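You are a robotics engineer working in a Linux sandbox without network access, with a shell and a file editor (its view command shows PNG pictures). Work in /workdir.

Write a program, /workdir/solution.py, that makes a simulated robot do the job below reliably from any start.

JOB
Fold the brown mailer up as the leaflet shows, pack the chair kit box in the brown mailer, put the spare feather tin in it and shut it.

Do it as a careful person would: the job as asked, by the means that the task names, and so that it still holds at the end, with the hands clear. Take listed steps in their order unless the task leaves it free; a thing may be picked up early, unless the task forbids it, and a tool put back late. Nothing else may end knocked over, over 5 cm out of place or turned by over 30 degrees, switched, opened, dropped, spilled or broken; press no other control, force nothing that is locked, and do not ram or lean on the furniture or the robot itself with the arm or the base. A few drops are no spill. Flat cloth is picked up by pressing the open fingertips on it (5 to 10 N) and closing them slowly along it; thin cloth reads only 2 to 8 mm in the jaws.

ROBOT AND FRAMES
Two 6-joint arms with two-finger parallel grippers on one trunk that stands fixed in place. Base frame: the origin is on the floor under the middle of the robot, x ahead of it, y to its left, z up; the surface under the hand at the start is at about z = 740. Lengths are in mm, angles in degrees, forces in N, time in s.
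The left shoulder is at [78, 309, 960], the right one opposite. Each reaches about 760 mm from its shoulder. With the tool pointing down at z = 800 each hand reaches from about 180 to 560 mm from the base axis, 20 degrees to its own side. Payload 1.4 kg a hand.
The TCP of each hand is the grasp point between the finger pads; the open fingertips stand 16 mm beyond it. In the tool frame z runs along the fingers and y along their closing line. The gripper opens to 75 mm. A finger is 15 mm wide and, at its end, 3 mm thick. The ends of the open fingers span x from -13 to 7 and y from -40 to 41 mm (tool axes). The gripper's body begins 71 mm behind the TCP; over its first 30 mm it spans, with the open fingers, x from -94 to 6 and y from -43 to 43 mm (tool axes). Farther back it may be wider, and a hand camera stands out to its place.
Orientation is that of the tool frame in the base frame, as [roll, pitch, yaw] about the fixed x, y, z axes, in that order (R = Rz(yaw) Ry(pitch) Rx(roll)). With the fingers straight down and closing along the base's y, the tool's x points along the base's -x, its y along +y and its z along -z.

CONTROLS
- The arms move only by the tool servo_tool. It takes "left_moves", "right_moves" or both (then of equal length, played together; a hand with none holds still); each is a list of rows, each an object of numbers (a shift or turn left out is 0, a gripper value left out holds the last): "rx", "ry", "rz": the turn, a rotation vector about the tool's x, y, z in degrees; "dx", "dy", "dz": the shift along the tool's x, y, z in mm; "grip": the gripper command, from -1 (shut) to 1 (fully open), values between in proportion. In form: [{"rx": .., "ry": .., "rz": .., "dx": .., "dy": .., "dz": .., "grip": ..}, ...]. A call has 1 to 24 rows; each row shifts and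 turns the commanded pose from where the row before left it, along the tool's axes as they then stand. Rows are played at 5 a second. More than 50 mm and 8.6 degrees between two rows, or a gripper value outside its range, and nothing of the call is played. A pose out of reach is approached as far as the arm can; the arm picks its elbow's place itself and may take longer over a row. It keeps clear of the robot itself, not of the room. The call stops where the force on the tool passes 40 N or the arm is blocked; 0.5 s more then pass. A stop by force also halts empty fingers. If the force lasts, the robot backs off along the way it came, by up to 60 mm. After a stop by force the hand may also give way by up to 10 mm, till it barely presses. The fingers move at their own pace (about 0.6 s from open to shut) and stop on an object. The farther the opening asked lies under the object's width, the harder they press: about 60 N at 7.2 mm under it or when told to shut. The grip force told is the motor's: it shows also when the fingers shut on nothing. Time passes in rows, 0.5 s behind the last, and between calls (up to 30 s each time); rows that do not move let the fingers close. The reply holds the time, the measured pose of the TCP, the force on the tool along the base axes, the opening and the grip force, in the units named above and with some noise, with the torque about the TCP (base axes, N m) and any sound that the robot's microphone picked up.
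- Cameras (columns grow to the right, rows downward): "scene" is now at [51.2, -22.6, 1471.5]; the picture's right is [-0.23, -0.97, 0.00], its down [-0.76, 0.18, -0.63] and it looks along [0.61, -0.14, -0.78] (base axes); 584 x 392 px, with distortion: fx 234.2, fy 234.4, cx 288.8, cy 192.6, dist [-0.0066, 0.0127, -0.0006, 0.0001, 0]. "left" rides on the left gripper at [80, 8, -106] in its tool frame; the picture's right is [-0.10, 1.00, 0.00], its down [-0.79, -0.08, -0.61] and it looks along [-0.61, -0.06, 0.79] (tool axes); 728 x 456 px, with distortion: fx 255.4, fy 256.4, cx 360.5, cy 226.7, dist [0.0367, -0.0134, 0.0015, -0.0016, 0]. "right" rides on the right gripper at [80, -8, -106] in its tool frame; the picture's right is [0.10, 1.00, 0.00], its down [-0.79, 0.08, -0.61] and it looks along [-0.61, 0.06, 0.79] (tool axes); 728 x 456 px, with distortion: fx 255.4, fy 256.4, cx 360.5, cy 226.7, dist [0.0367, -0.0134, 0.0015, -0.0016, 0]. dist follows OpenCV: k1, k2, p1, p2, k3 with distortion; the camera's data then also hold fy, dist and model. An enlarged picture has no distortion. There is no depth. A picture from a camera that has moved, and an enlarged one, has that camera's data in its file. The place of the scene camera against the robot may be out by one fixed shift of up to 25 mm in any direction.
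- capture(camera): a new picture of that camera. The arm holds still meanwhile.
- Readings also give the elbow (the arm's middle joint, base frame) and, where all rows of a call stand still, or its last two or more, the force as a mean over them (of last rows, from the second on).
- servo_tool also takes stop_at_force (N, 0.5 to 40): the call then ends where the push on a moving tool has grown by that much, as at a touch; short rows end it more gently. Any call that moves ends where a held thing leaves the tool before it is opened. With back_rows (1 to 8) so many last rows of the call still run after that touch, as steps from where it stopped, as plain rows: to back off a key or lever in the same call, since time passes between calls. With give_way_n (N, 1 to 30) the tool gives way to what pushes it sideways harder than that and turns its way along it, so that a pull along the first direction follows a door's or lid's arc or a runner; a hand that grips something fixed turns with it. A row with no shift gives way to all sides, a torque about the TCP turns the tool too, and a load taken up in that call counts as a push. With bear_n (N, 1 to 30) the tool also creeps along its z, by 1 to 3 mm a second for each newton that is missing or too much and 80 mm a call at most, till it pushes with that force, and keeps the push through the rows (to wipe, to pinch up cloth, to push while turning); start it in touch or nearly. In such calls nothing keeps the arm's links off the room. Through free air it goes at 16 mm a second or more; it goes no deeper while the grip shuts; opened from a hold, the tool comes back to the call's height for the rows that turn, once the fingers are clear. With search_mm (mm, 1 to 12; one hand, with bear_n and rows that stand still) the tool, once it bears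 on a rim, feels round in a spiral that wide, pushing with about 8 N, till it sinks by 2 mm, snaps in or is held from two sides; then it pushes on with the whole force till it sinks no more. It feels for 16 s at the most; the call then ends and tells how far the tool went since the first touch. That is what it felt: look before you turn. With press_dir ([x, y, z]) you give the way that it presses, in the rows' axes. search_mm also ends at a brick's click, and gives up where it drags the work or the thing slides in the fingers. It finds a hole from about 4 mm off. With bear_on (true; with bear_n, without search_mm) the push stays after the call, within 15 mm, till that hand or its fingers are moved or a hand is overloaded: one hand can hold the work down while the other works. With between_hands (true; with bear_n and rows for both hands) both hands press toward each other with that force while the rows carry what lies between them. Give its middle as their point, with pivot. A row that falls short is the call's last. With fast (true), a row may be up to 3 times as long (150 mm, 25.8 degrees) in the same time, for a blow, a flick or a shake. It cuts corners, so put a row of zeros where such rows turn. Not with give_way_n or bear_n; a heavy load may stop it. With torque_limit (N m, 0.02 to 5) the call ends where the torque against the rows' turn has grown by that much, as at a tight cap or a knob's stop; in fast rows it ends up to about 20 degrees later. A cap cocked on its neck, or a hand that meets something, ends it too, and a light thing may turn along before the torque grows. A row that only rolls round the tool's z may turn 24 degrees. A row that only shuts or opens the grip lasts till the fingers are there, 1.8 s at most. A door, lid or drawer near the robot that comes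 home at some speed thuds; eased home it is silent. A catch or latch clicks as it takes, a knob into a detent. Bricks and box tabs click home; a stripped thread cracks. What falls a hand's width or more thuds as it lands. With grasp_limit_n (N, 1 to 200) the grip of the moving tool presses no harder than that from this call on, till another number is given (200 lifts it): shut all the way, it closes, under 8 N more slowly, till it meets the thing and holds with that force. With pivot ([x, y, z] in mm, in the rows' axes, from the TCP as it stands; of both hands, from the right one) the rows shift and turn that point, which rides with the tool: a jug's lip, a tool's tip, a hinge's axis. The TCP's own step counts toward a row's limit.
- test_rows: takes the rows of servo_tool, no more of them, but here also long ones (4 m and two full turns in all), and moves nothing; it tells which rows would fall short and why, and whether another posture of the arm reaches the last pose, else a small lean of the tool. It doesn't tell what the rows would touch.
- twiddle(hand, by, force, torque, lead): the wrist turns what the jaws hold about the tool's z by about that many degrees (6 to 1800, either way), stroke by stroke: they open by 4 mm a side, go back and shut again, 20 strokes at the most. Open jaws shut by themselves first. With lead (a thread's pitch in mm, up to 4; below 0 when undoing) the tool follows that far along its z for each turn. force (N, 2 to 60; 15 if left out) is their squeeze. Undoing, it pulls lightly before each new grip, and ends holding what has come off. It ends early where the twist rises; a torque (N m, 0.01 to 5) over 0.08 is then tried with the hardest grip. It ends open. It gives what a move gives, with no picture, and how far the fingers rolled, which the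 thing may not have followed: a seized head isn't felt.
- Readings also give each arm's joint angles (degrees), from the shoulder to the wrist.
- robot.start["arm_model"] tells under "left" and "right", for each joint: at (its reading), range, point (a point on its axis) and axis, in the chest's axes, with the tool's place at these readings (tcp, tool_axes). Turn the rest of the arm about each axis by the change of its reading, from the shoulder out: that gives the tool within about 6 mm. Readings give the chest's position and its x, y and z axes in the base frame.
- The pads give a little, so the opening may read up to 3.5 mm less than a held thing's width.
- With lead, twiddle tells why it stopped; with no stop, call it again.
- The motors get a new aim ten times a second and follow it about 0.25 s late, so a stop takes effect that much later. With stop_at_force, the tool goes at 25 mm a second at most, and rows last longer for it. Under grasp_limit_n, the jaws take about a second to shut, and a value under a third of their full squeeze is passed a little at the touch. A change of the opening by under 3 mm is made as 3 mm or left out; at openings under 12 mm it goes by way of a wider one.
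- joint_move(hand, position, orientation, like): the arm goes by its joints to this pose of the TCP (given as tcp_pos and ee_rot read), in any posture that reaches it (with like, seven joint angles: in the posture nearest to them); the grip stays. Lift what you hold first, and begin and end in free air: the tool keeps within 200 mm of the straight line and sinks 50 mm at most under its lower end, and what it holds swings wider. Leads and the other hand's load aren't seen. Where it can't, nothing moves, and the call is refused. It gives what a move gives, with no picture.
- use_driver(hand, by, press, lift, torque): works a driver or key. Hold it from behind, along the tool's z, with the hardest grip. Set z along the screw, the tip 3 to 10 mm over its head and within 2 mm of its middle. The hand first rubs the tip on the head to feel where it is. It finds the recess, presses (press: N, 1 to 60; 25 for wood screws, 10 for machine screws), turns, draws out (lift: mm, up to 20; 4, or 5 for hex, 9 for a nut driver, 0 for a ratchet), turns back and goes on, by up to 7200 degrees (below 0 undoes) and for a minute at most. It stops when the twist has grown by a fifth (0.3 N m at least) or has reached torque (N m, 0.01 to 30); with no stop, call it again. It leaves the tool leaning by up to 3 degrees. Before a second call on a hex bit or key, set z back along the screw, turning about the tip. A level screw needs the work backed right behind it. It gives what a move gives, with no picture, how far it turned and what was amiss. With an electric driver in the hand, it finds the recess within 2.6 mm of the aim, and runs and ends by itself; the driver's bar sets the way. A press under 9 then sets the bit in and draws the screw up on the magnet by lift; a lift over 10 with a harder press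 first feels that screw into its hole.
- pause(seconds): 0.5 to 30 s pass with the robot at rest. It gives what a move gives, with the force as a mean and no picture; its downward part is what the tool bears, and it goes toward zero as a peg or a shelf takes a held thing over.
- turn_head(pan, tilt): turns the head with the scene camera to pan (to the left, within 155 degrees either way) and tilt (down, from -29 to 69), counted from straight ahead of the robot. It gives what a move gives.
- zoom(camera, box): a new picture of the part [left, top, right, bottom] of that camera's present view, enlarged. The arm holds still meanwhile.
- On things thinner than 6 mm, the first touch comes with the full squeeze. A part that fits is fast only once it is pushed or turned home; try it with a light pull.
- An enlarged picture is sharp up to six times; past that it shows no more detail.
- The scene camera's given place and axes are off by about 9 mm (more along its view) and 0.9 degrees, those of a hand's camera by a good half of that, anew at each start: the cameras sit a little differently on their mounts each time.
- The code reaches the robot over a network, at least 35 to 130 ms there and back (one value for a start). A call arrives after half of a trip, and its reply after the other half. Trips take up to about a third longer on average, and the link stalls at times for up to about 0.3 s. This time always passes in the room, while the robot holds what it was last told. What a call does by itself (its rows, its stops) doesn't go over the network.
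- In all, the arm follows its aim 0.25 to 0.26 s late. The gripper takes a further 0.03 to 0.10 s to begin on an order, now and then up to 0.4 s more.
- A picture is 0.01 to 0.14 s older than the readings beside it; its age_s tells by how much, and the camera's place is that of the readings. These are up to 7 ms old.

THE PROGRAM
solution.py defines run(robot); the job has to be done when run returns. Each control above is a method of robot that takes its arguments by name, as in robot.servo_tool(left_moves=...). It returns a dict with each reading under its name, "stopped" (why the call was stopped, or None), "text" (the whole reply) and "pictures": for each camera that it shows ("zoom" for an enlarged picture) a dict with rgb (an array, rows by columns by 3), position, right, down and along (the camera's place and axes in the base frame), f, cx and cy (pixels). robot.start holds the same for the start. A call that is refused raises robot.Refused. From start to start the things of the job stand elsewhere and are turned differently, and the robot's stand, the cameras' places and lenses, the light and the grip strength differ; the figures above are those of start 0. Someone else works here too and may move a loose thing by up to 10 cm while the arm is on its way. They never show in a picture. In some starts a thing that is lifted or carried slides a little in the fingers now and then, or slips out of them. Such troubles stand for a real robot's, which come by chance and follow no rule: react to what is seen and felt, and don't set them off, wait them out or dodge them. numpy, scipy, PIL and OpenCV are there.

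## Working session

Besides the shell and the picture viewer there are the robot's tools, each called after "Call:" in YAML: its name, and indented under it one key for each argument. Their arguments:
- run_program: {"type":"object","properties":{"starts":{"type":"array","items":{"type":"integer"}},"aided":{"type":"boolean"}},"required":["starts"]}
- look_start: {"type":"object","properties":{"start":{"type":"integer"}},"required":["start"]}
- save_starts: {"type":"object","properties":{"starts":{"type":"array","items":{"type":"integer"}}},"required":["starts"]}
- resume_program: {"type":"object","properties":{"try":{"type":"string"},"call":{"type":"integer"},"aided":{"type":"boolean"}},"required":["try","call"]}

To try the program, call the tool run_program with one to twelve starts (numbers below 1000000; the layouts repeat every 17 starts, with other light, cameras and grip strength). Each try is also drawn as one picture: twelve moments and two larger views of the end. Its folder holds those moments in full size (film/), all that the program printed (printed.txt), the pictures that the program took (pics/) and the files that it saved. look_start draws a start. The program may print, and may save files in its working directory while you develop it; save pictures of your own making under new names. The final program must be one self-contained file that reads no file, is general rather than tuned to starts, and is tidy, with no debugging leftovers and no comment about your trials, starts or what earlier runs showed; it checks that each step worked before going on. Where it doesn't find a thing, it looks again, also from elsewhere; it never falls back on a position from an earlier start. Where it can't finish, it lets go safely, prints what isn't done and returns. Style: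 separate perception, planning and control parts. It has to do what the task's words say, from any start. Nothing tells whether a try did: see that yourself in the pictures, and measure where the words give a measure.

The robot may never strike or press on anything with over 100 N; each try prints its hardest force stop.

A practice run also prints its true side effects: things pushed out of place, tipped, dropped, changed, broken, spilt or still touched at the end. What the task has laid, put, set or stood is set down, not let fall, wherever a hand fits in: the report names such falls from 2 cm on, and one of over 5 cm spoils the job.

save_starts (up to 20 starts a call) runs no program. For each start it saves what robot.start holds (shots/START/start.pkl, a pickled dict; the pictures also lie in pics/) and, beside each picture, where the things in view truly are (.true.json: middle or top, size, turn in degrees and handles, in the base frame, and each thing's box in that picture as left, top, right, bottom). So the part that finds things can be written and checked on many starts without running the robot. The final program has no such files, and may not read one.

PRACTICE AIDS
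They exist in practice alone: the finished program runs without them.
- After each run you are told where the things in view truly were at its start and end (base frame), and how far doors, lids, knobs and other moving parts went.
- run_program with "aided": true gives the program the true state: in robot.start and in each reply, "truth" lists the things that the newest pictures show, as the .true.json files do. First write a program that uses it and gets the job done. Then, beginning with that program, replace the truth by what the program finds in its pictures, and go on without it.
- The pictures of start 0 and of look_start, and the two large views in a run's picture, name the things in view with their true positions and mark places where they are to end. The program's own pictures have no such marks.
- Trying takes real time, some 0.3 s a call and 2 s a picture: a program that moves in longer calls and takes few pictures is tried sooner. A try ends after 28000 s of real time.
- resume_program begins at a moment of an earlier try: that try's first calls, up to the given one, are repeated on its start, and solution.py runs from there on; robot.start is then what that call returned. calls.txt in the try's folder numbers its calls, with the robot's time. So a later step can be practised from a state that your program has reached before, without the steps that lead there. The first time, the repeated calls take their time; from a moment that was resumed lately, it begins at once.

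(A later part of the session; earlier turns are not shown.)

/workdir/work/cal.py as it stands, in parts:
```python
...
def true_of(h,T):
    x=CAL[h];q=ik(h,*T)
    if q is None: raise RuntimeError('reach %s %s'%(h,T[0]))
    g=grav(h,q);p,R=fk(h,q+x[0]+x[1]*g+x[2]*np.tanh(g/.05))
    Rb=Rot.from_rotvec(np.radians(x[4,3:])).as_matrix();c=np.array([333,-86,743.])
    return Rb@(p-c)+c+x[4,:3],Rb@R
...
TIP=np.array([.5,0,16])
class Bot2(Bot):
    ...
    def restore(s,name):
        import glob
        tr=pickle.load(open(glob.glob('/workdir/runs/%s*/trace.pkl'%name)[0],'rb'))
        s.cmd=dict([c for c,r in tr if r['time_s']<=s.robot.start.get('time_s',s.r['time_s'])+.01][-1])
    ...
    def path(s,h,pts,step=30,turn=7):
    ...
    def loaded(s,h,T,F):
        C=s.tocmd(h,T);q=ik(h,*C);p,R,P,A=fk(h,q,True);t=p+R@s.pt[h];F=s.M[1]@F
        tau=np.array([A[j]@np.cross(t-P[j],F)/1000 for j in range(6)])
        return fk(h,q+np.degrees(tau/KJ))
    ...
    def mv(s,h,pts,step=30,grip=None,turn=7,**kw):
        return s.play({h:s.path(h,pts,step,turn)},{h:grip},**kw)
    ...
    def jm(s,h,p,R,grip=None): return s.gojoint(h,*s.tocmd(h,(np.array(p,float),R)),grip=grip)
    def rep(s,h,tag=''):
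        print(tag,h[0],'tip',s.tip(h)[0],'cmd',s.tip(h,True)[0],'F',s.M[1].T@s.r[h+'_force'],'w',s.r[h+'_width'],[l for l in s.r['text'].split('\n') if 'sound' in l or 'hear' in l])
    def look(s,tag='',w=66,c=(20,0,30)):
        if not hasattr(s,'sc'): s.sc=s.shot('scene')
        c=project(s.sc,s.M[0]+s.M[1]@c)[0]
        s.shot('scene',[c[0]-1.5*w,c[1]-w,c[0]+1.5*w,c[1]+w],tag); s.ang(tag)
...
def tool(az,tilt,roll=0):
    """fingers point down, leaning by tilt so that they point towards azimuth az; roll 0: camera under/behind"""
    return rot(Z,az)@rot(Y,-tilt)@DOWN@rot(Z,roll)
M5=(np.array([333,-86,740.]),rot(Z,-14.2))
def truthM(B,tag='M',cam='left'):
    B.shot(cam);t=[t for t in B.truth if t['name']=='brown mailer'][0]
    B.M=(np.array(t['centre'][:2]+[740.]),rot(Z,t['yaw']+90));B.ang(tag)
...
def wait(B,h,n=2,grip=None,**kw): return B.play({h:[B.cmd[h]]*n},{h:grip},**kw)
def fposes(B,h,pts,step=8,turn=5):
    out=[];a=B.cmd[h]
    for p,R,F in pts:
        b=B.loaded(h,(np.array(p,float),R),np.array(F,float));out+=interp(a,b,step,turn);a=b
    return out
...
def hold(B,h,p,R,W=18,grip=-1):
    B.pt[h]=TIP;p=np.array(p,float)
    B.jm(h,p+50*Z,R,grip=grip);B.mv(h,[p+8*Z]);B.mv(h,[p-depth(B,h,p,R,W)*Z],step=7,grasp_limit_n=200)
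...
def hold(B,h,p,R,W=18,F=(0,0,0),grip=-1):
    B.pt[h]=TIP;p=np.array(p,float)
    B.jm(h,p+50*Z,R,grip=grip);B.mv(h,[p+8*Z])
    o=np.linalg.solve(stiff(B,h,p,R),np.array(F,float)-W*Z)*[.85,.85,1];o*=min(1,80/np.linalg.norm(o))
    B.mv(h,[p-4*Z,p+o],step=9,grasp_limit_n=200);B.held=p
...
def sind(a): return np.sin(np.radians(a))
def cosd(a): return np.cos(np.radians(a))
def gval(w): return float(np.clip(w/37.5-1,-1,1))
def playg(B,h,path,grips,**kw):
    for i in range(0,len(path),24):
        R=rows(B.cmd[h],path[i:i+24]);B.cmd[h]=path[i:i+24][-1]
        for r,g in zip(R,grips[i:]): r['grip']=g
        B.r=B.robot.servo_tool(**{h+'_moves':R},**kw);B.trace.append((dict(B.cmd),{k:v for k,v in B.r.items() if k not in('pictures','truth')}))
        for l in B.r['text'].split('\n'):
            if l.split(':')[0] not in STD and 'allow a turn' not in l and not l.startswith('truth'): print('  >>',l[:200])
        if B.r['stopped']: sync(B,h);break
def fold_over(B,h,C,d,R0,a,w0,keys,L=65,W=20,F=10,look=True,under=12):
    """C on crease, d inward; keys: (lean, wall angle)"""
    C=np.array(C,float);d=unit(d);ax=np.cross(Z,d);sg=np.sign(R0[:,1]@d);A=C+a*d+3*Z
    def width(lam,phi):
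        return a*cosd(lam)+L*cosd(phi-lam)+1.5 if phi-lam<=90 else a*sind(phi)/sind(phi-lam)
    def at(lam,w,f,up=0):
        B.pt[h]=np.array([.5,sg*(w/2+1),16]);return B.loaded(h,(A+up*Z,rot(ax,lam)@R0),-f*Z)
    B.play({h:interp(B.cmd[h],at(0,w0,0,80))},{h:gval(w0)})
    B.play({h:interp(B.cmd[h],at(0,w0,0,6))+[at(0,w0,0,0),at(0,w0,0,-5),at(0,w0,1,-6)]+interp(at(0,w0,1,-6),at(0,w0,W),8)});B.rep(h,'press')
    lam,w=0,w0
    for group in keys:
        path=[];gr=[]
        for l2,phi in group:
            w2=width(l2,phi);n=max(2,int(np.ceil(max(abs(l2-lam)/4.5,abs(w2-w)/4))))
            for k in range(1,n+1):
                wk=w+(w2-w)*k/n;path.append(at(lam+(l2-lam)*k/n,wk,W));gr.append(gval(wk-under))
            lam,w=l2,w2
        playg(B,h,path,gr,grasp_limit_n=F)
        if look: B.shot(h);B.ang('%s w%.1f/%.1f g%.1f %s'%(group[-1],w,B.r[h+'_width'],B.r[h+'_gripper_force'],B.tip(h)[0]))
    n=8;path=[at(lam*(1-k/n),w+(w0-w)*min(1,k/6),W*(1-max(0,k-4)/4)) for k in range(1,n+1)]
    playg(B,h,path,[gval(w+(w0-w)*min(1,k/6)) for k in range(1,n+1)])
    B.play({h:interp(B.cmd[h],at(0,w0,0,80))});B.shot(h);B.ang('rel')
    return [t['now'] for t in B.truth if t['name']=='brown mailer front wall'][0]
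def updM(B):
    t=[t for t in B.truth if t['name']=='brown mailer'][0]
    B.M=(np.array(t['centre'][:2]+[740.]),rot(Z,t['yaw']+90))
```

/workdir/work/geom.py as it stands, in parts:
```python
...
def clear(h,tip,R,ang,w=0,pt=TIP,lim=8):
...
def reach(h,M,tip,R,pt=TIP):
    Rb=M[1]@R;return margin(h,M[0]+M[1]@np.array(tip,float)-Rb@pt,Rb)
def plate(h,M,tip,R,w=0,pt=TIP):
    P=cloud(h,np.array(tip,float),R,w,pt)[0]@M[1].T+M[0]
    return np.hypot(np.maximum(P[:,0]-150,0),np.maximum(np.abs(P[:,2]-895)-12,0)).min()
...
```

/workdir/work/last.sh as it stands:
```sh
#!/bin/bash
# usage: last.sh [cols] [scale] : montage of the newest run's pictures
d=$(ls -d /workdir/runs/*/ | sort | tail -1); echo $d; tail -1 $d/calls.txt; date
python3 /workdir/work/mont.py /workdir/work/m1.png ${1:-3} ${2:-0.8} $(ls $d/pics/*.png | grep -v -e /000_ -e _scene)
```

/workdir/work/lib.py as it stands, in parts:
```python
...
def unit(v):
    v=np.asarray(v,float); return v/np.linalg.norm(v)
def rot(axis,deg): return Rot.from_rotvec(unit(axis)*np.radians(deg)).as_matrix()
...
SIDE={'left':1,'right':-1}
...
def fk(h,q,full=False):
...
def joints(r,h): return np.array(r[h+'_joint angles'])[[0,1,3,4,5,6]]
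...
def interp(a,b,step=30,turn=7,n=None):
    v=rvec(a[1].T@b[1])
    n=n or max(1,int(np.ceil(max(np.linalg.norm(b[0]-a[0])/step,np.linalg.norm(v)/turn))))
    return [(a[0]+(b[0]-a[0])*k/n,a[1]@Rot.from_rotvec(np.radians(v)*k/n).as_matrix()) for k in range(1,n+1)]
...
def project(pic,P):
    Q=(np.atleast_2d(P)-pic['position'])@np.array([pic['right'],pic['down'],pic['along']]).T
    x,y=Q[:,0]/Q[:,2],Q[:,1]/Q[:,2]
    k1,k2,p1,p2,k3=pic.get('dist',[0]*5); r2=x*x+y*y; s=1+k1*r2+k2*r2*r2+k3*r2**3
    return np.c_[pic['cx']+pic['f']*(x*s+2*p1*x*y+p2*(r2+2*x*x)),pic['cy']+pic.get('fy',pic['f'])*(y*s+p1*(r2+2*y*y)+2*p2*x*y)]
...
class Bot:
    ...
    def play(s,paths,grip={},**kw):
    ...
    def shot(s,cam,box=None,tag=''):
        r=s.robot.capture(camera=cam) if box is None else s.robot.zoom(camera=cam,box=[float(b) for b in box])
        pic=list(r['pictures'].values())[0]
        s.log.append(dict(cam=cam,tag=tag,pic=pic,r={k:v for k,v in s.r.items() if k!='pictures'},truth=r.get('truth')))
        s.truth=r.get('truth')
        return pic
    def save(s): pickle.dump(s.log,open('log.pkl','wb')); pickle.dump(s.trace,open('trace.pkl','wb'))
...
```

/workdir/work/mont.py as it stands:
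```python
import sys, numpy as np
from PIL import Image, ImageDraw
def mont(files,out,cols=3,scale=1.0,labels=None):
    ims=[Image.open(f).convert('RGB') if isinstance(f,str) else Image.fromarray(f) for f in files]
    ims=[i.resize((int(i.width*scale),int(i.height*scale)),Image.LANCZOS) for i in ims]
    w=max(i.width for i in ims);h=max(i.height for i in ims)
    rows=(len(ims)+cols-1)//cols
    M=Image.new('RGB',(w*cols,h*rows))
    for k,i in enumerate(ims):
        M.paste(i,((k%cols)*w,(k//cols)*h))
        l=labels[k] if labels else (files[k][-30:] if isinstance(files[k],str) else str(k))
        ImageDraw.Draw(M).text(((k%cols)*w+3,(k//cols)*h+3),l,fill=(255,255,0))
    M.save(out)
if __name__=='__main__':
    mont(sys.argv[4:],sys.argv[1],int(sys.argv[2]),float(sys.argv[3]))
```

Call:
resume_program:
  try: "042_start5"
  call: 44
  aided: true

```text
start 5: the program ran to its end; ended at 121 s after 50 calls; force stops 0; side effects: none; picture: runs/047_start5/film.png
truly, at the start (base frame, mm): brown mailer middle [333.0, -86.0, 741.0], turned -104.0 degrees; chair kit box middle [415.0, 236.0, 751.0], turned 153.0 degrees; brown mailer inside top [337.0, -87.0, 743.0], turned -104.0 degrees; spare feather tin middle [224.0, 109.0, 749.0], turned 68.0 degrees; brown mailer front wall middle [252.0, -66.0, 741.0], turned to 0.0 degrees (shut 90.0, open 0.0); brown mailer back wall middle [415.0, -107.0, 741.0], turned to -0.0 degrees (shut 90.0, open 0.0); brown mailer left inner wall middle [384.0, 114.0, 741.0], turned to -0.0 degrees (shut 90.0, open 0.0); brown mailer right outer wall middle [300.0, -218.0, 741.0], turned to -0.0 degrees (shut 90.0, open 0.0); brown mailer right front ear middle [223.0, -185.0, 741.0], turned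 to -0.0 degrees (shut 90.0, open 0.0); brown mailer right back ear middle [383.0, -225.0, 741.0], turned to 0.0 degrees (shut 90.0, open 0.0); brown mailer left wall top middle [375.0, 81.0, 741.0], turned to -0.0 degrees (shut 90.0, open 0.0); brown mailer right wall top middle [291.0, -253.0, 741.0], turned to -0.0 degrees (shut 90.0, open 0.0); brown mailer left outer wall middle [366.0, 46.0, 741.0], turned to -0.0 degrees (shut 90.0, open 0.0); brown mailer left front ear middle [283.0, 53.0, 741.0], turned to -0.0 degrees (shut 90.0, open 0.0); brown mailer left back ear middle [443.0, 13.0, 741.0], turned to 0.0 degrees (shut 90.0, open 0.0); brown mailer lid middle [495.0, -127.0, 741.0], turned to -0.0 degrees (shut 90.0, open 0.0)
truly, at the end (base frame, mm): brown mailer middle [388.0, -131.0, 742.0], turned -94.0 degrees; chair kit box middle [415.0, 236.0, 751.0], turned 153.0 degrees; brown mailer inside top [392.0, -132.0, 743.0], turned -94.0 degrees; spare feather tin middle [224.0, 109.0, 749.0], turned 68.0 degrees; brown mailer front wall middle [327.0, -127.0, 772.0], turned to 72.6 degrees (shut 90.0, open 0.0); brown mailer right front ear middle [319.0, -249.0, 771.0], turned to -1.4 degrees (shut 90.0, open 0.0); brown mailer right outer wall middle [379.0, -267.0, 742.0], turned to 0.0 degrees (shut 90.0, open 0.0); brown mailer left front ear middle [336.0, -5.0, 771.0], turned to -1.4 degrees (shut 90.0, open 0.0); brown mailer right wall top middle [376.0, -303.0, 742.0], turned to -0.0 degrees (shut 90.0, open 0.0); brown mailer back wall middle [472.0, -137.0, 742.0], turned to -0.0 degrees (shut 90.0, open 0.0); brown mailer right back ear middle [462.0, -259.0, 742.0], turned to 0.3 degrees (shut 90.0, open 0.0); brown mailer right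 inner wall middle [374.0, -338.0, 742.0], turned to -0.0 degrees (shut 90.0, open 0.0); brown mailer left outer wall middle [398.0, 4.0, 742.0], turned to 0.1 degrees (shut 90.0, open 0.0); brown mailer left wall top middle [400.0, 40.0, 742.0], turned to -0.1 degrees (shut 90.0, open 0.0); brown mailer left back ear middle [479.0, -15.0, 742.0], turned to 0.3 degrees (shut 90.0, open 0.0); brown mailer left inner wall middle [403.0, 75.0, 742.0], turned to -0.1 degrees (shut 90.0, open 0.0)
truly, parts that move: brown mailer front wall turns from 90 (shut) to 0 (open) degrees: 0 at the start, 0 to 135.1 on the way, 72.6 at the end; brown mailer back wall turns from 90 (shut) to 0 (open) degrees: -0 at the start, -0 to 0.1 on the way, -0 at the end; brown mailer left inner wall turns from 90 (shut) to 0 (open) degrees: -0 at the start, -0.1 to -0 on the way, -0.1 at the end; brown mailer right outer wall turns from 90 (shut) to 0 (open) degrees: -0 at the start, -0 to 0.7 on the way, 0 at the end; brown mailer right front ear turns from 90 (shut) to 0 (open) degrees: -0 at the start, -1.4 to 0.8 on the way, -1.4 at the end; brown mailer right back ear turns from 90 (shut) to 0 (open) degrees: 0 at the start, 0 to 0.3 on the way, 0.3 at the end; brown mailer left wall top turns from 90 (shut) to 0 (open) degrees: -0 at the start, -0.1 to -0 on the way, -0.1 at the end; brown mailer right wall top turns from 90 (shut) to 0 (open) degrees: -0 at the start, -0.2 to -0 on the way, -0 at the end
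M M[378.0, -129.0, 742.0] -94.0 t0 fw=18 rfe=1 row=1
pass 18 8.18132644081502 23.454338226688776
press r tip [-46.8 -35.1   0.4] cmd [-90.7 -65.8 -25.8] F [-1.7  2.7 20.8] w 74.2 []
(0, 21) w70.4/69.5 g6.5 [-46.1 -34.2   1. ] M[377.0, -129.0, 741.0] -94.0 t0 fw=18 rfe=1 row=1
(45, 68) w67.1/58.3 g10.9 [-43.6 -35.   -2.2] M[380.0, -129.0, 741.0] -94.0 t0 fw=65 rfe=1
rel M[380.0, -129.0, 742.0] -94.0 t0 fw=25 rfe=1
pass 24.6 10.899652911940542 32.33396884909534
press r tip [-45.8 -34.1   0. ] cmd [-88.7 -65.7 -26.5] F [-1.9  3.3 22.7] w 74.5 []
(0, 28) w69.8/67.3 g10.6 [-44.7 -33.4   0.4] M[379.0, -129.0, 741.0] -94.0 t0 fw=25 rfe=1
(45, 77) w64.3/54.7 g9.4 [-43.1 -34.   -1.7] M[382.0, -130.0, 741.0] -94.0 t0 fw=73 rfe=1
rel M[382.0, -130.0, 742.0] -94.0 t0 fw=27 rfe=1
pass 27.2 12.187935736065661 36.134671419841105
press r tip [-44.8 -34.3   0.3] cmd [-87.9 -65.4 -27. ] F [-2.5  1.4 23.6] w 74.5 []
(0, 30) w70.0/65.9 g14.7 [-43.9 -34.3   0.5] M[382.0, -130.0, 741.0] -94.0 t0 fw=27 rfe=1 row=1
(45, 81) w62.7/54.0 g9.3 [-42.4 -34.4  -2.3] M[384.0, -130.0, 741.0] -94.0 t0 fw=76 rfe=1 row=1
rel M[384.0, -130.0, 742.0] -94.0 t0 fw=28 rfe=1 row=1
pass 28.2 12.715275615775504 37.65277841224798
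press r tip [-41.8 -33.3   0.7] cmd [-87.7 -65.4 -27.4] F [-1.4  0.8 22. ] w 74.9 []
(0, 31) w69.9/67.7 g11.4 [-41.  -33.3   0.8] M[384.0, -130.0, 741.0] -94.0 t0 fw=29 rfe=1 row=1
(45, 83) w61.7/52.9 g10.0 [-40.9 -34.4  -2.1] M[388.0, -131.0, 741.0] -94.0 t0 fw=77 rfe=1
rel M[388.0, -131.0, 742.0] -94.0 t0 fw=36 rfe=1
pass 36.1 17.480657546628017 51.202091878996356
press r tip [-38.9 -34.7  -0.1] cmd [-84.3 -65.  -28.7] F [-1.1  0.7 22.8] w 74.9 []
(45, 96) w54.8/40.3 g0.1 [-32.  -33.5  -4.6] M[387.0, -131.0, 741.0] -94.0 t0 fw=103 rfe=1 row=1
(45, 135) w13.9/3.2 g9.1 [-41.4 -35.5  -4.4] M[386.0, -131.0, 741.0] -94.0 t0 fw=135 rfe=-1 lfe=-1
(45, 160) w6.6/3.2 g8.3 [-44.1 -35.5  -2.1] M[386.0, -131.0, 741.0] -94.0 t0 fw=135 rfe=-1 lfe=-1
rel M[388.0, -131.0, 742.0] -94.0 t0 fw=73 rfe=-1 lfe=-1
end M[388.0, -131.0, 742.0] -94.0 t0 fw=73 rfe=-1 lfe=-1
```

```bash
cd /workdir
cat > work/t.py <<'E'
from geom import *
import warnings;warnings.simplefilter('ignore')
h='right'
for x0,y0 in((388,-131),(335,-200)):
  M=(np.array([x0,y0,740.]),rot(Z,-4))
  for a,r,az,tl in((8,120,60,66),(20,120,70,72),(40,125,85,78),(60,125,100,72),(80,120,105,60),(100,115,105,55),(120,100,100,50),(140,85,90,45),(155,80,90,40)):
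    e=np.array([cosd(a),0,sind(a)]);n=np.array([-sind(a),0,cosd(a)]);tip=np.array([51.5,-70,1.5])+r*e-6*n
    for ro in (90,-90):
        R=tool(az,tl,ro)
        if R[0,0]>0: continue
        print(a,ro,tip,'%.0f %.0f'%(reach(h,M,tip,R),plate(h,M,tip,R)),clear(h,tip,R,dict(bw=a,fw=88),lim=3))
  for tip,R in (([0,20,3],rot(Y,-10)@tool(-90,30)),([5,158,3],tool(-90,30,90)),([5,158,3],tool(-90,30,-90)),([5,158,3],tool(-70,35,-90)),([5,158,3],tool(-70,35,90))):
    print(tip,reach('left',M,tip,R),plate('left',M,tip,R),[(a,clear('left',tip,R,dict(bw=a,fw=88),lim=3)) for a in (100,110,130,150)])
E
cd work; python3 t.py
```

```text
8 90 [171.2 -70.   12.3] 32 258 ['l/f+ -1@17', 'l/f- -1@17', 'rwg/f+ -1@17', 'rwg/f- -1@54']
20 90 [166.3 -70.   36.9] 20 256 ['l/f+ -1@5', 'l/f- -1@17', 'rwg/f+ -1@19', 'rwg/f- -1@39']
40 90 [151.1 -70.   77.3] 10 257 ['l/f+ -1@24', 'l/f- -1@22', 'rwg/f+ -1@23', 'rwg/f- -1@23', 'rwg/body 2@81']
60 90 [119.2 -70.  106.8] -99 254 ['l/f+ -1@2', 'l/f- -0@23', 'rwg/f+ -1@51', 'rwg/f- -1@55']
80 90 [ 78.2 -70.  118.6] -5 224 ['l/f+ -1@2', 'l/f- -0@0', 'rwg/f+ 1@29', 'rwg/f- 3@25']
100 90 [ 37.4 -70.  115.8] 11 183 ['l/f+ -1@0', 'l/f- -0@0']
120 90 [  6.7 -70.   91.1] 32 140 ['l/f+ 0@0', 'l/f- -0@0']
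140 90 [ -9.8 -70.   60.7] 43 106 ['l/f+ 1@0', 'l/f- -0@0']
155 90 [-18.5 -70.   40.7] 48 98 ['l/f+ 2@0', 'l/f- 1@0']
[0, 20, 3] 67.51919480974689 169.99400681698515 [(100, ['base/f+ -0@0', 'base/f- -0@0', 'fw/body -1@81']), (110, ['base/f+ -0@0', 'base/f- -0@0', 'fw/body -1@81', 'l/f+ 2@81', 'l/body -1@145', 'tf/body -1@145', 'lwg/body -0@159']), (130, ['base/f+ -0@0', 'base/f- -0@0', 'fw/body -1@81', 'bw/f+ -1@56', 'l/f+ -1@52', 'l/f- -1@65', 'l/body -1@106', 'l/cam 2@126', 'tf/body -1@145', 'lwg/cam -1@126']), (150, ['base/f+ -0@0', 'base/f- -0@0', 'fw/body -1@81', 'bw/f+ -1@27', 'bw/f- -1@34', 'l/f+ -1@34', 'l/f- -1@32', 'l/body -0@81'])]
[5, 158, 3] -32.15060820232867 162.1348722795602 [(100, ['low/f+ 0@0', 'low/f- -1@0']), (110, ['low/f+ 0@0', 'low/f- -1@0']), (130, ['low/f+ 0@0', 'low/f- -1@0']), (150, ['low/f+ 0@0', 'low/f- -1@0'])]
[5, 158, 3] 60.218205891926516 148.94551580309272 [(100, ['low/f+ -1@0', 'low/f- 0@0']), (110, ['low/f+ -1@0', 'low/f- 0@0']), (130, ['low/f+ -1@0', 'low/f- 0@0']), (150, ['low/f+ -1@0', 'low/f- 0@0'])]
[5, 158, 3] 62.02196388008848 131.29098942139075 [(100, ['low/f+ -1@0', 'low/f- 0@-0', 'lwt/f+ 3@4']), (110, ['low/f+ -1@0', 'low/f- 0@-0', 'lwt/f+ 3@4']), (130, ['low/f+ -1@0', 'low/f- 0@-0', 'lwt/f+ 3@4']), (150, ['low/f+ -1@0', 'low/f- 0@-0', 'lwt/f+ 3@4'])]
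[5, 158, 3] -6.264715177121829 135.1241055059241 [(100, ['low/f+ 0@0', 'low/f- -1@-0']), (110, ['low/f+ 0@0', 'low/f- -1@-0']), (130, ['low/f+ 0@0', 'low/f- -1@-0']), (150, ['low/f+ 0@0', 'low/f- -1@-0', 'lwg/f+ 3@65'])]
8 90 [171.2 -70.   12.3] 25 208 ['l/f+ -1@17', 'l/f- -1@17', 'rwg/f+ -1@17', 'rwg/f- -1@54']
20 90 [166.3 -70.   36.9] 16 204 ['l/f+ -1@5', 'l/f- -1@17', 'rwg/f+ -1@19', 'rwg/f- -1@39']
40 90 [151.1 -70.   77.3] -11 204 ['l/f+ -1@24', 'l/f- -1@22', 'rwg/f+ -1@23', 'rwg/f- -1@23', 'rwg/body 2@81']
60 90 [119.2 -70.  106.8] -31 201 ['l/f+ -1@2', 'l/f- -0@23', 'rwg/f+ -1@51', 'rwg/f- -1@55']
80 90 [ 78.2 -70.  118.6] -7 171 ['l/f+ -1@2', 'l/f- -0@0', 'rwg/f+ 1@29', 'rwg/f- 3@25']
100 90 [ 37.4 -70.  115.8] 6 131 ['l/f+ -1@0', 'l/f- -0@0']
120 90 [  6.7 -70.   91.1] 24 87 ['l/f+ 0@0', 'l/f- -0@0']
140 90 [ -9.8 -70.   60.7] 44 53 ['l/f+ 1@0', 'l/f- -0@0']
155 90 [-18.5 -70.   40.7] 49 46 ['l/f+ 2@0', 'l/f- 1@0']
[0, 20, 3] 62.70727096758809 117.00263514752172 [(100, ['base/f+ -0@0', 'base/f- -0@0', 'fw/body -1@81']), (110, ['base/f+ -0@0', 'base/f- -0@0', 'fw/body -1@81', 'l/f+ 2@81', 'l/body -1@145', 'tf/body -1@145', 'lwg/body -0@159']), (130, ['base/f+ -0@0', 'base/f- -0@0', 'fw/body -1@81', 'bw/f+ -1@56', 'l/f+ -1@52', 'l/f- -1@65', 'l/body -1@106', 'l/cam 2@126', 'tf/body -1@145', 'lwg/cam -1@126']), (150, ['base/f+ -0@0', 'base/f- -0@0', 'fw/body -1@81', 'bw/f+ -1@27', 'bw/f- -1@34', 'l/f+ -1@34', 'l/f- -1@32', 'l/body -0@81'])]
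[5, 158, 3] -17.385892560889545 109.5769976840388 [(100, ['low/f+ 0@0', 'low/f- -1@0']), (110, ['low/f+ 0@0', 'low/f- -1@0']), (130, ['low/f+ 0@0', 'low/f- -1@0']), (150, ['low/f+ 0@0', 'low/f- -1@0'])]
[5, 158, 3] 63.123179544422044 96.88667787519053 [(100, ['low/f+ -1@0', 'low/f- 0@0']), (110, ['low/f+ -1@0', 'low/f- 0@0']), (130, ['low/f+ -1@0', 'low/f- 0@0']), (150, ['low/f+ -1@0', 'low/f- 0@0'])]
[5, 158, 3] 59.47590300814822 81.97504333939216 [(100, ['low/f+ -1@0', 'low/f- 0@-0', 'lwt/f+ 3@4']), (110, ['low/f+ -1@0', 'low/f- 0@-0', 'lwt/f+ 3@4']), (130, ['low/f+ -1@0', 'low/f- 0@-0', 'lwt/f+ 3@4']), (150, ['low/f+ -1@0', 'low/f- 0@-0', 'lwt/f+ 3@4'])]
[5, 158, 3] 7.296968382781799 82.12410550592409 [(100, ['low/f+ 0@0', 'low/f- -1@-0']), (110, ['low/f+ 0@0', 'low/f- -1@-0']), (130, ['low/f+ 0@0', 'low/f- -1@-0']), (150, ['low/f+ 0@0', 'low/f- -1@-0', 'lwg/f+ 3@65'])]
```

```bash
cd /workdir; python3 - <<'E'
s=open('work/cal.py').read()
a=s.index("    n=8;path=[at(lam*(1-k/n)");b=s.index("    return [t['now']")
s=s[:a]+"""    n=5;path=[at(lam,w+(75-w)*k/n,W*(1-k/n*.7)) for k in range(1,n+1)];gr=[gval(w+(75-w)*k/n) for k in range(1,n+1)]
    path+=[at(lam,75,0,3),at(lam,75,0,25),at(lam,75,0,55)];path+=interp(path[-1],at(0,75,0,80))
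    playg(B,h,path,gr+[1]*40);B.shot(h);B.ang('rel')
"""+s[b:]
s+='''
def ang(B,n): return [t['now'] for t in B.truth if t['name']=='brown mailer '+n][0]
def lidpt(a,r,v,off=6):
    return np.array([51.5,v,1.5])+r*np.array([cosd(a),0,sind(a)])-off*np.array([-sind(a),0,cosd(a)])
def lidn(a): return np.array([-sind(a),0,cosd(a)])
'''
open('work/cal.py','w').write(s)
E
cat > work/e1.py <<'E'
def run(robot):
    B=Bot2(robot,M5);B.restore('047');h='right';truthM(B,cam=h)
    fold_over(B,h,[-51.5,-35,0],X,tool(90,10,0),44,75,[[(0,85),(25,115)],[(45,135)],[(45,168)]],under=8);updM(B)
    B.pt[h]=TIP;Rr=tool(62,64,90)
    B.mv(h,[[0,-180,120]],grip=-1,grasp_limit_n=200);B.jm(h,[125,-185,70],Rr);B.mv(h,[[130,-175,22]])
    L='left';Rl=tool(-90,20);u=-51.5-45*cosd(ang(B,'front wall'))
    B.jm(L,[u,65,130],Rl,grip=gval(55));B.mv(L,[[u,45,32]]);wait(B,L,5,-1,grasp_limit_n=40);B.rep(L,'clamp')
    Q=rot(Y,-20);c=np.array([-51.5,0,0]);B.mv(L,[(c+Q@([u,45,32]-c)+50*Z,Q@Rl)],step=12,turn=4);B.look('lifted')
    B.mv(h,[[168,-100,14]],step=15);B.look('rod')
    B.mv(L,[([u,45,32],Rl)],step=12,turn=4);wait(B,L,3,gval(55));B.mv(L,[[u,60,110]]);B.look('set')
    hold(B,L,[0,15,3],tool(-90,30),W=20);B.rep(L,'hold');B.look('held');B.save()
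    for grp in ([(14,120,-95,62,66,1.5),(25,122,-85,66,72,2),(40,125,-80,70,76,2)],[(55,125,-75,72,76,2),(70,125,-72,72,72,2),(86,125,-70,72,68,2)]):
        B.play({h:fposes(B,h,[(lidpt(a,r,v),tool(az,tl,90),F*lidn(a)) for a,r,v,az,tl,F in grp],12)});B.rep(h);B.look(grp[-1][0])
    B.mv(h,[lidpt(60,125,-75),lidpt(35,125,-80)]);B.look('back');B.save()
E
bash work/mk.sh
```

```text
(no output)
```

Call:
resume_program:
  try: "047_start5"
  call: 92
  aided: true

```text
start 5: the program crashed; ended at 131 s after 8 calls; force stops 1, the hardest at 46 N; side effects: mailer is still touched; mailer front is still touched; picture: runs/048_start5/film.png
truly, at the start (base frame, mm): brown mailer middle [333.0, -86.0, 741.0], turned -104.0 degrees; chair kit box middle [415.0, 236.0, 751.0], turned 153.0 degrees; brown mailer inside top [337.0, -87.0, 743.0], turned -104.0 degrees; spare feather tin middle [224.0, 109.0, 749.0], turned 68.0 degrees; brown mailer front wall middle [252.0, -66.0, 741.0], turned to 0.0 degrees (shut 90.0, open 0.0); brown mailer back wall middle [415.0, -107.0, 741.0], turned to -0.0 degrees (shut 90.0, open 0.0); brown mailer left inner wall middle [384.0, 114.0, 741.0], turned to -0.0 degrees (shut 90.0, open 0.0); brown mailer right outer wall middle [300.0, -218.0, 741.0], turned to -0.0 degrees (shut 90.0, open 0.0); brown mailer right front ear middle [223.0, -185.0, 741.0], turned to -0.0 degrees (shut 90.0, open 0.0); brown mailer right back ear middle [383.0, -225.0, 741.0], turned to 0.0 degrees (shut 90.0, open 0.0); brown mailer left wall top middle [375.0, 81.0, 741.0], turned to -0.0 degrees (shut 90.0, open 0.0); brown mailer right wall top middle [291.0, -253.0, 741.0], turned to -0.0 degrees (shut 90.0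, open 0.0); brown mailer left outer wall middle [366.0, 46.0, 741.0], turned to -0.0 degrees (shut 90.0, open 0.0); brown mailer left front ear middle [283.0, 53.0, 741.0], turned to -0.0 degrees (shut 90.0, open 0.0); brown mailer left back ear middle [443.0, 13.0, 741.0], turned to 0.0 degrees (shut 90.0, open 0.0); brown mailer lid middle [495.0, -127.0, 741.0], turned to -0.0 degrees (shut 90.0, open 0.0)
truly, at the end (base frame, mm): brown mailer middle [404.0, -127.0, 741.0], turned -94.0 degrees; chair kit box middle [415.0, 236.0, 751.0], turned 153.0 degrees; brown mailer inside top [408.0, -127.0, 743.0], turned -94.0 degrees; spare feather tin middle [224.0, 109.0, 749.0], turned 68.0 degrees; brown mailer front wall middle [371.0, -124.0, 768.0], turned to 124.1 degrees (shut 90.0, open 0.0); brown mailer right front ear middle [361.0, -246.0, 767.0], turned to -1.2 degrees (shut 90.0, open 0.0); brown mailer right outer wall middle [394.0, -262.0, 742.0], turned to 0.5 degrees (shut 90.0, open 0.0); brown mailer back wall middle [488.0, -133.0, 742.0], turned to 0.0 degrees (shut 90.0, open 0.0); brown mailer right wall top middle [391.0, -298.0, 742.0], turned to -0.1 degrees (shut 90.0, open 0.0); brown mailer right back ear middle [477.0, -255.0, 742.0], turned to 0.3 degrees (shut 90.0, open 0.0); brown mailer left front ear middle [379.0, -2.0, 767.0], turned to -1.3 degrees (shut 90.0, open 0.0); brown mailer right inner wall middle [389.0, -333.0, 742.0], turned to -0.1 degrees (shut 90.0, open 0.0); brown mailer left outer wall middle [415.0, 9.0, 742.0], turned to 0.3 degrees (shut 90.0, open 0.0); brown mailer left back ear middle [496.0, -11.0, 742.0], turned to 0.6 degrees (shut 90.0, open 0.0); brown mailer lid middle [570.0, -139.0, 742.0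], turned to -0.1 degrees (shut 90.0, open 0.0); brown mailer right lid wing middle [561.0, -255.0, 742.0], turned to 0.2 degrees (shut 90.0, open 0.0)
truly, parts that move: brown mailer front wall turns from 90 (shut) to 0 (open) degrees: 0 at the start, 0 to 135.1 on the way, 124.1 at the end; brown mailer back wall turns from 90 (shut) to 0 (open) degrees: -0 at the start, -0 to 0.1 on the way, 0 at the end; brown mailer left inner wall turns from 90 (shut) to 0 (open) degrees: -0 at the start, -0.1 to -0 on the way, -0.1 at the end; brown mailer right outer wall turns from 90 (shut) to 0 (open) degrees: -0 at the start, -0 to 0.8 on the way, 0.5 at the end; brown mailer right front ear turns from 90 (shut) to 0 (open) degrees: -0 at the start, -1.4 to 0.8 on the way, -1.2 at the end; brown mailer right back ear turns from 90 (shut) to 0 (open) degrees: 0 at the start, 0 to 0.3 on the way, 0.3 at the end; brown mailer left wall top turns from 90 (shut) to 0 (open) degrees: -0 at the start, -0.1 to -0 on the way, -0.1 at the end; brown mailer right wall top turns from 90 (shut) to 0 (open) degrees: -0 at the start, -0.2 to -0 on the way, -0.1 at the end
M M[388.0, -131.0, 742.0] -94.0 t0 fw=73 rfe=-1 lfe=-1
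press r tip [-12.7 -34.8  -0.6] cmd [-61.5 -64.1 -33.1] F [-1.1  1.3 21.3] w 74.5 []
(25, 115) w41.4/34.6 g4.0 [ -6.5 -33.5  -0.8] M[388.0, -131.0, 741.0] -94.0 t0 fw=121 rfe=-1 row=1 lfe=-1
  >> stops so far: 1, the hardest at 46 N
  >> stopped in row 5 (right hand): the force on the tool passed its limit at 46 N (the readings are from after the stop); the commanded pose is now the measured one
(45, 135) w32.6/25.2 g0.6 [  1.3 -26.6   1.7] M[404.0, -127.0, 741.0] -94.0 t0 fw=125 rfe=-1 row=1 lfe=-1 lbe=1
Traceback (most recent call last):
  File "solution.py", line 303, in run
    fold_over(B,h,[-51.5,-35,0],X,tool(90,10,0),44,75,[[(0,85),(25,115)],[(45,135)],[(45,168)]],under=8);updM(B)
    ~~~~~~~~~^^^^^^^^^^^^^^^^^^^^^^^^^^^^^^^^^^^^^^^^^^^^^^^^^^^^^^^^^^^^^^^^^^^^^^^^^^^^^^^^^^^^^^^^^^^
  File "solution.py", line 287, in fold_over
    playg(B,h,path,gr,grasp_limit_n=F)
    ~~~~~^^^^^^^^^^^^^^^^^^^^^^^^^^^^^
  File "solution.py", line 266, in playg
    B.r=B.robot.servo_tool(**{h+'_moves':R},**kw);B.trace.append((dict(B.cmd),{k:v for k,v in B.r.items() if k not in('pictures','truth')}))
        ~~~~~~~~~~~~~~~~~~^^^^^^^^^^^^^^^^^^^^^^^
Refused: row 1 steps farther than a row can; nothing moved
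```

```bash
cd /workdir; tail -5 runs/047_start5/calls.txt; bash work/last.sh
```

```text
90 119.7 s servo_tool
91 120.9 s servo_tool
92 121.0 s capture
93 121.2 s capture
94 121.3 s zoom
/workdir/runs/048_start5/
99 130.5 s capture
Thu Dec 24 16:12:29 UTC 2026
```

```bash
cd /workdir; python3 - <<'E'
s=open('work/cal.py').read()
s=s.replace("def playg(B,h,path,grips,**kw):\n","def playg(B,h,path,grips,**kw):\n    pre=interp(B.cmd[h],path[0])[:-1];path=pre+list(path);grips=[grips[0]]*len(pre)+list(grips)\n")
open('work/cal.py','w').write(s)
s=open('work/e1.py').read()
s=s.replace("[[(0,85),(25,115)],[(45,135)],[(45,168)]]","[[(0,85),(22,112),(32,135)],[(32,162)]]")
open('work/e1.py','w').write(s)
E
bash work/mk.sh
```

```text
(no output)
```

Call:
resume_program:
  try: "047_start5"
  call: 92
  aided: true

```text
start 5: the program ran to its end; ended at 170 s after 34 calls; force stops 0; side effects: mailer is still touched; picture: runs/049_start5/film.png
truly, at the start (base frame, mm): brown mailer middle [333.0, -86.0, 741.0], turned -104.0 degrees; chair kit box middle [415.0, 236.0, 751.0], turned 153.0 degrees; brown mailer inside top [337.0, -87.0, 743.0], turned -104.0 degrees; spare feather tin middle [224.0, 109.0, 749.0], turned 68.0 degrees; brown mailer front wall middle [252.0, -66.0, 741.0], turned to 0.0 degrees (shut 90.0, open 0.0); brown mailer back wall middle [415.0, -107.0, 741.0], turned to -0.0 degrees (shut 90.0, open 0.0); brown mailer left inner wall middle [384.0, 114.0, 741.0], turned to -0.0 degrees (shut 90.0, open 0.0); brown mailer right outer wall middle [300.0, -218.0, 741.0], turned to -0.0 degrees (shut 90.0, open 0.0); brown mailer right front ear middle [223.0, -185.0, 741.0], turned to -0.0 degrees (shut 90.0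, open 0.0); brown mailer right back ear middle [383.0, -225.0, 741.0], turned to 0.0 degrees (shut 90.0, open 0.0); brown mailer left wall top middle [375.0, 81.0, 741.0], turned to -0.0 degrees (shut 90.0, open 0.0); brown mailer right wall top middle [291.0, -253.0, 741.0], turned to -0.0 degrees (shut 90.0, open 0.0); brown mailer left outer wall middle [366.0, 46.0, 741.0], turned to -0.0 degrees (shut 90.0, open 0.0); brown mailer left front ear middle [283.0, 53.0, 741.0], turned to -0.0 degrees (shut 90.0, open 0.0); brown mailer left back ear middle [443.0, 13.0, 741.0], turned to 0.0 degrees (shut 90.0, open 0.0); brown mailer lid middle [495.0, -127.0, 741.0], turned to -0.0 degrees (shut 90.0, open 0.0)
truly, at the end (base frame, mm): brown mailer middle [378.0, -134.0, 741.0], turned -94.0 degrees; chair kit box middle [415.0, 236.0, 751.0], turned 153.0 degrees; brown mailer inside top [382.0, -134.0, 743.0], turned -94.0 degrees; spare feather tin middle [224.0, 109.0, 749.0], turned 68.0 degrees; brown mailer front wall middle [319.0, -130.0, 773.0], turned to 75.2 degrees (shut 90.0, open 0.0); brown mailer right lid wing middle [537.0, -260.0, 742.0], turned to 0.0 degrees (shut 90.0, open 0.0); brown mailer back wall middle [462.0, -139.0, 741.0], turned to 0.0 degrees (shut 90.0, open 0.0); brown mailer right back ear middle [453.0, -261.0, 742.0], turned to 0.3 degrees (shut 90.0, open 0.0); brown mailer left outer wall middle [387.0, 2.0, 742.0], turned to 0.1 degrees (shut 90.0, open 0.0); brown mailer lid middle [544.0, -144.0, 742.0], turned to 0.4 degrees (shut 90.0, open 0.0); brown mailer left front ear middle [326.0, -8.0, 771.0], turned to -1.3 degrees (shut 90.0, open 0.0); brown mailer left back ear middle [468.0, -17.0, 742.0], turned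 to 0.3 degrees (shut 90.0, open 0.0); brown mailer tuck flap middle [623.0, -149.0, 742.0], turned to 0.2 degrees (shut 90.0, open 0.0); brown mailer left wall top middle [389.0, 38.0, 742.0], turned to -0.1 degrees (shut 90.0, open 0.0); brown mailer right outer wall middle [370.0, -270.0, 742.0], turned to 0.1 degrees (shut 90.0, open 0.0); brown mailer right front ear middle [311.0, -252.0, 771.0], turned to -1.3 degrees (shut 90.0, open 0.0)
truly, parts that move: brown mailer front wall turns from 90 (shut) to 0 (open) degrees: 0 at the start, 0 to 133.1 on the way, 75.2 at the end; brown mailer back wall turns from 90 (shut) to 0 (open) degrees: -0 at the start, -0 to 0.4 on the way, 0 at the end; brown mailer left inner wall turns from 90 (shut) to 0 (open) degrees: -0 at the start, -0.1 to -0 on the way, -0 at the end; brown mailer right outer wall turns from 90 (shut) to 0 (open) degrees: -0 at the start, -0 to 0.8 on the way, 0.1 at the end; brown mailer right front ear turns from 90 (shut) to 0 (open) degrees: -0 at the start, -1.4 to -0 on the way, -1.3 at the end; brown mailer right back ear turns from 90 (shut) to 0 (open) degrees: 0 at the start, 0 to 0.3 on the way, 0.3 at the end; brown mailer left wall top turns from 90 (shut) to 0 (open) degrees: -0 at the start, -0.1 to -0 on the way, -0.1 at the end; brown mailer right wall top turns from 90 (shut) to 0 (open) degrees: -0 at the start, -0.1 to -0 on the way, -0.1 at the end
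M M[388.0, -131.0, 742.0] -94.0 t0 fw=73 rfe=-1 lfe=-1
press r tip [-12.5 -34.7  -0.4] cmd [-61.5 -64.1 -33.1] F [-1.3  1.3 21.5] w 74.5 []
(32, 135) w31.9/24.1 g2.7 [-12.2 -35.   -1.6] M[387.0, -131.0, 741.0] -94.0 t0 fw=133 rfe=-1 row=1 lfe=-1
(32, 162) w17.7/9.7 g0.1 [-35.8 -38.6  -2. ] M[386.0, -132.0, 741.0] -94.0 t0 fw=126 rfe=-1 row=1 lfe=-1
rel M[389.0, -132.0, 742.0] -94.0 t0 fw=75 rfe=-1 lfe=-1
clamp l tip [-61.9  44.4  33.5] cmd [-62.9  45.   32. ] F [ 1.2 -1.6  0.1] w 2.2 []
lifted M[377.0, -128.0, 774.0] -93.0 t7 fw=64 lfe=-1 rfe=-1
rod M[377.0, -128.0, 774.0] -93.0 t7 fw=64 lfe=-1 l=1 rfe=-1
set M[378.0, -133.0, 742.0] -94.0 t0 lfe=-1 fw=75 l=0
hold l tip [-2.6 12.3  2. ] cmd [-27.8  47.  -64.9] F [-1.3  6.  20.9] w 0.0 []
held M[378.0, -134.0, 741.0] -94.0 t0 fw=75 lfe=-1 rfe=-1
 r tip [148.7 -79.1  78.1] cmd [149.2 -78.4  82.5] F [ 1.2 -0.1 -1.6] w 0.0 []
40 M[378.0, -134.0, 741.0] -94.0 t0 fw=75 lfe=-1 rfe=-1
 r tip [ 60.8 -68.  122.9] cmd [ 60.8 -67.8 124.8] F [ 4.1 -1.5 -3.4] w 0.0 []
86 M[378.0, -134.0, 741.0] -94.0 t0 fw=75 lfe=-1 rfe=-1
back M[378.0, -134.0, 741.0] -94.0 t0 fw=75 lfe=-1 rfe=-1
```

```bash
cd /workdir; d=$(ls -d runs/*/ | tail -1); python3 work/mont.py work/m1.png 4 0.7 $d/pics/*zoom.png; tail -1 $d/calls.txt
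```

```text
126 170.0 s zoom
```

View /workdir/work/m1.png

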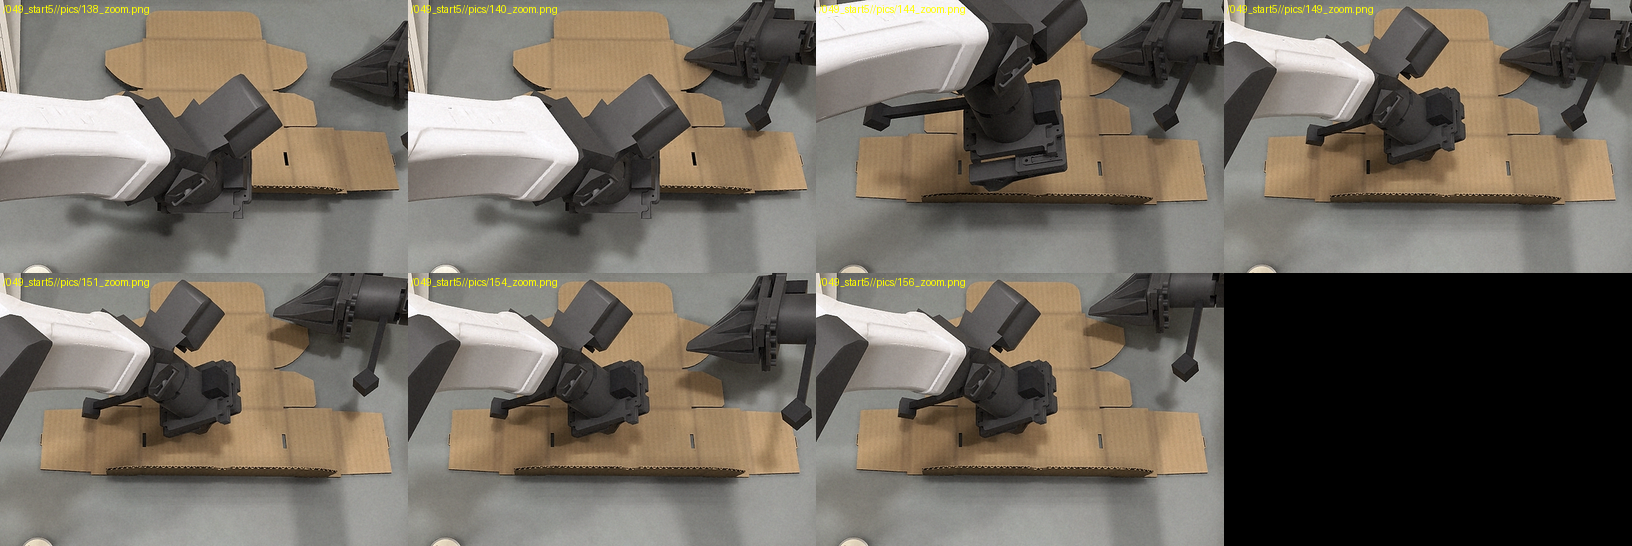

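```bash
cd /workdir
grep -n . runs/049_start5/calls.txt | sed -n '93,112p' | tr '\n' ';'
cat > work/t.py <<'E'
from geom import *
from mont import mont
L=pickle.load(open('/workdir/runs/049_start5/log.pkl','rb'))
ims=[]
def cyl(a,b,r):
    d=unit(b-a);e=unit(np.cross(d,[.3,.5,.81]));f=np.cross(d,e)
    return np.array([c+r*(e*np.cos(t)+f*np.sin(t)) for c in(a,b) for t in np.linspace(0,6.28,24)])
Z_=[l for l in L if l['cam']=='scene']
for l in [Z_[1],Z_[3],Z_[4]]:
    pic=l['pic'];im=np.ascontiguousarray(pic['rgb']).copy()
    for h in SIDE:
        q=joints(l['r'],h);p,R,P,A=fk(h,q,True);T=true_of(h,(p,R));o=T[0]-p
        a5=A[4]*SIDE[h]
        for Q,c in((cyl(P[4]+30*a5,P[4]+95*a5,31),(255,0,0)),(cyl(P[3]-38*A[3],P[3]+38*A[3],35),(0,255,0)),(cyl(P[4]-25*R[:,2],P[4]+70*R[:,2],33),(0,128,255)),(cyl(P[2],P[3],36),(255,255,0))):
            px=project(pic,Q+o).astype(np.int32);cv2.polylines(im,[cv2.convexHull(px)],True,c,1)
    ims.append(im)
mont(ims,'m2.png',3,1.0)
E
cd work; python3 t.py
```

```text
93:93 121.2 s capture;94:94 122.0 s servo_tool;95:95 125.4 s servo_tool;96:96 129.2 s servo_tool;97:97 129.3 s capture;98:98 131.2 s servo_tool;99:99 131.3 s capture;100:100 134.5 s servo_tool;101:101 134.6 s capture;102:102 136.5 s servo_tool;103:103 140.5 s servo_tool;104:104 141.5 s servo_tool;105:105 144.8 s servo_tool;106:106 146.2 s servo_tool;107:107 149.2 s servo_tool;108:108 150.8 s servo_tool;109:109 150.9 s capture;110:110 151.0 s zoom;111:111 152.9 s servo_tool;112:112 153.0 s zoom;
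```

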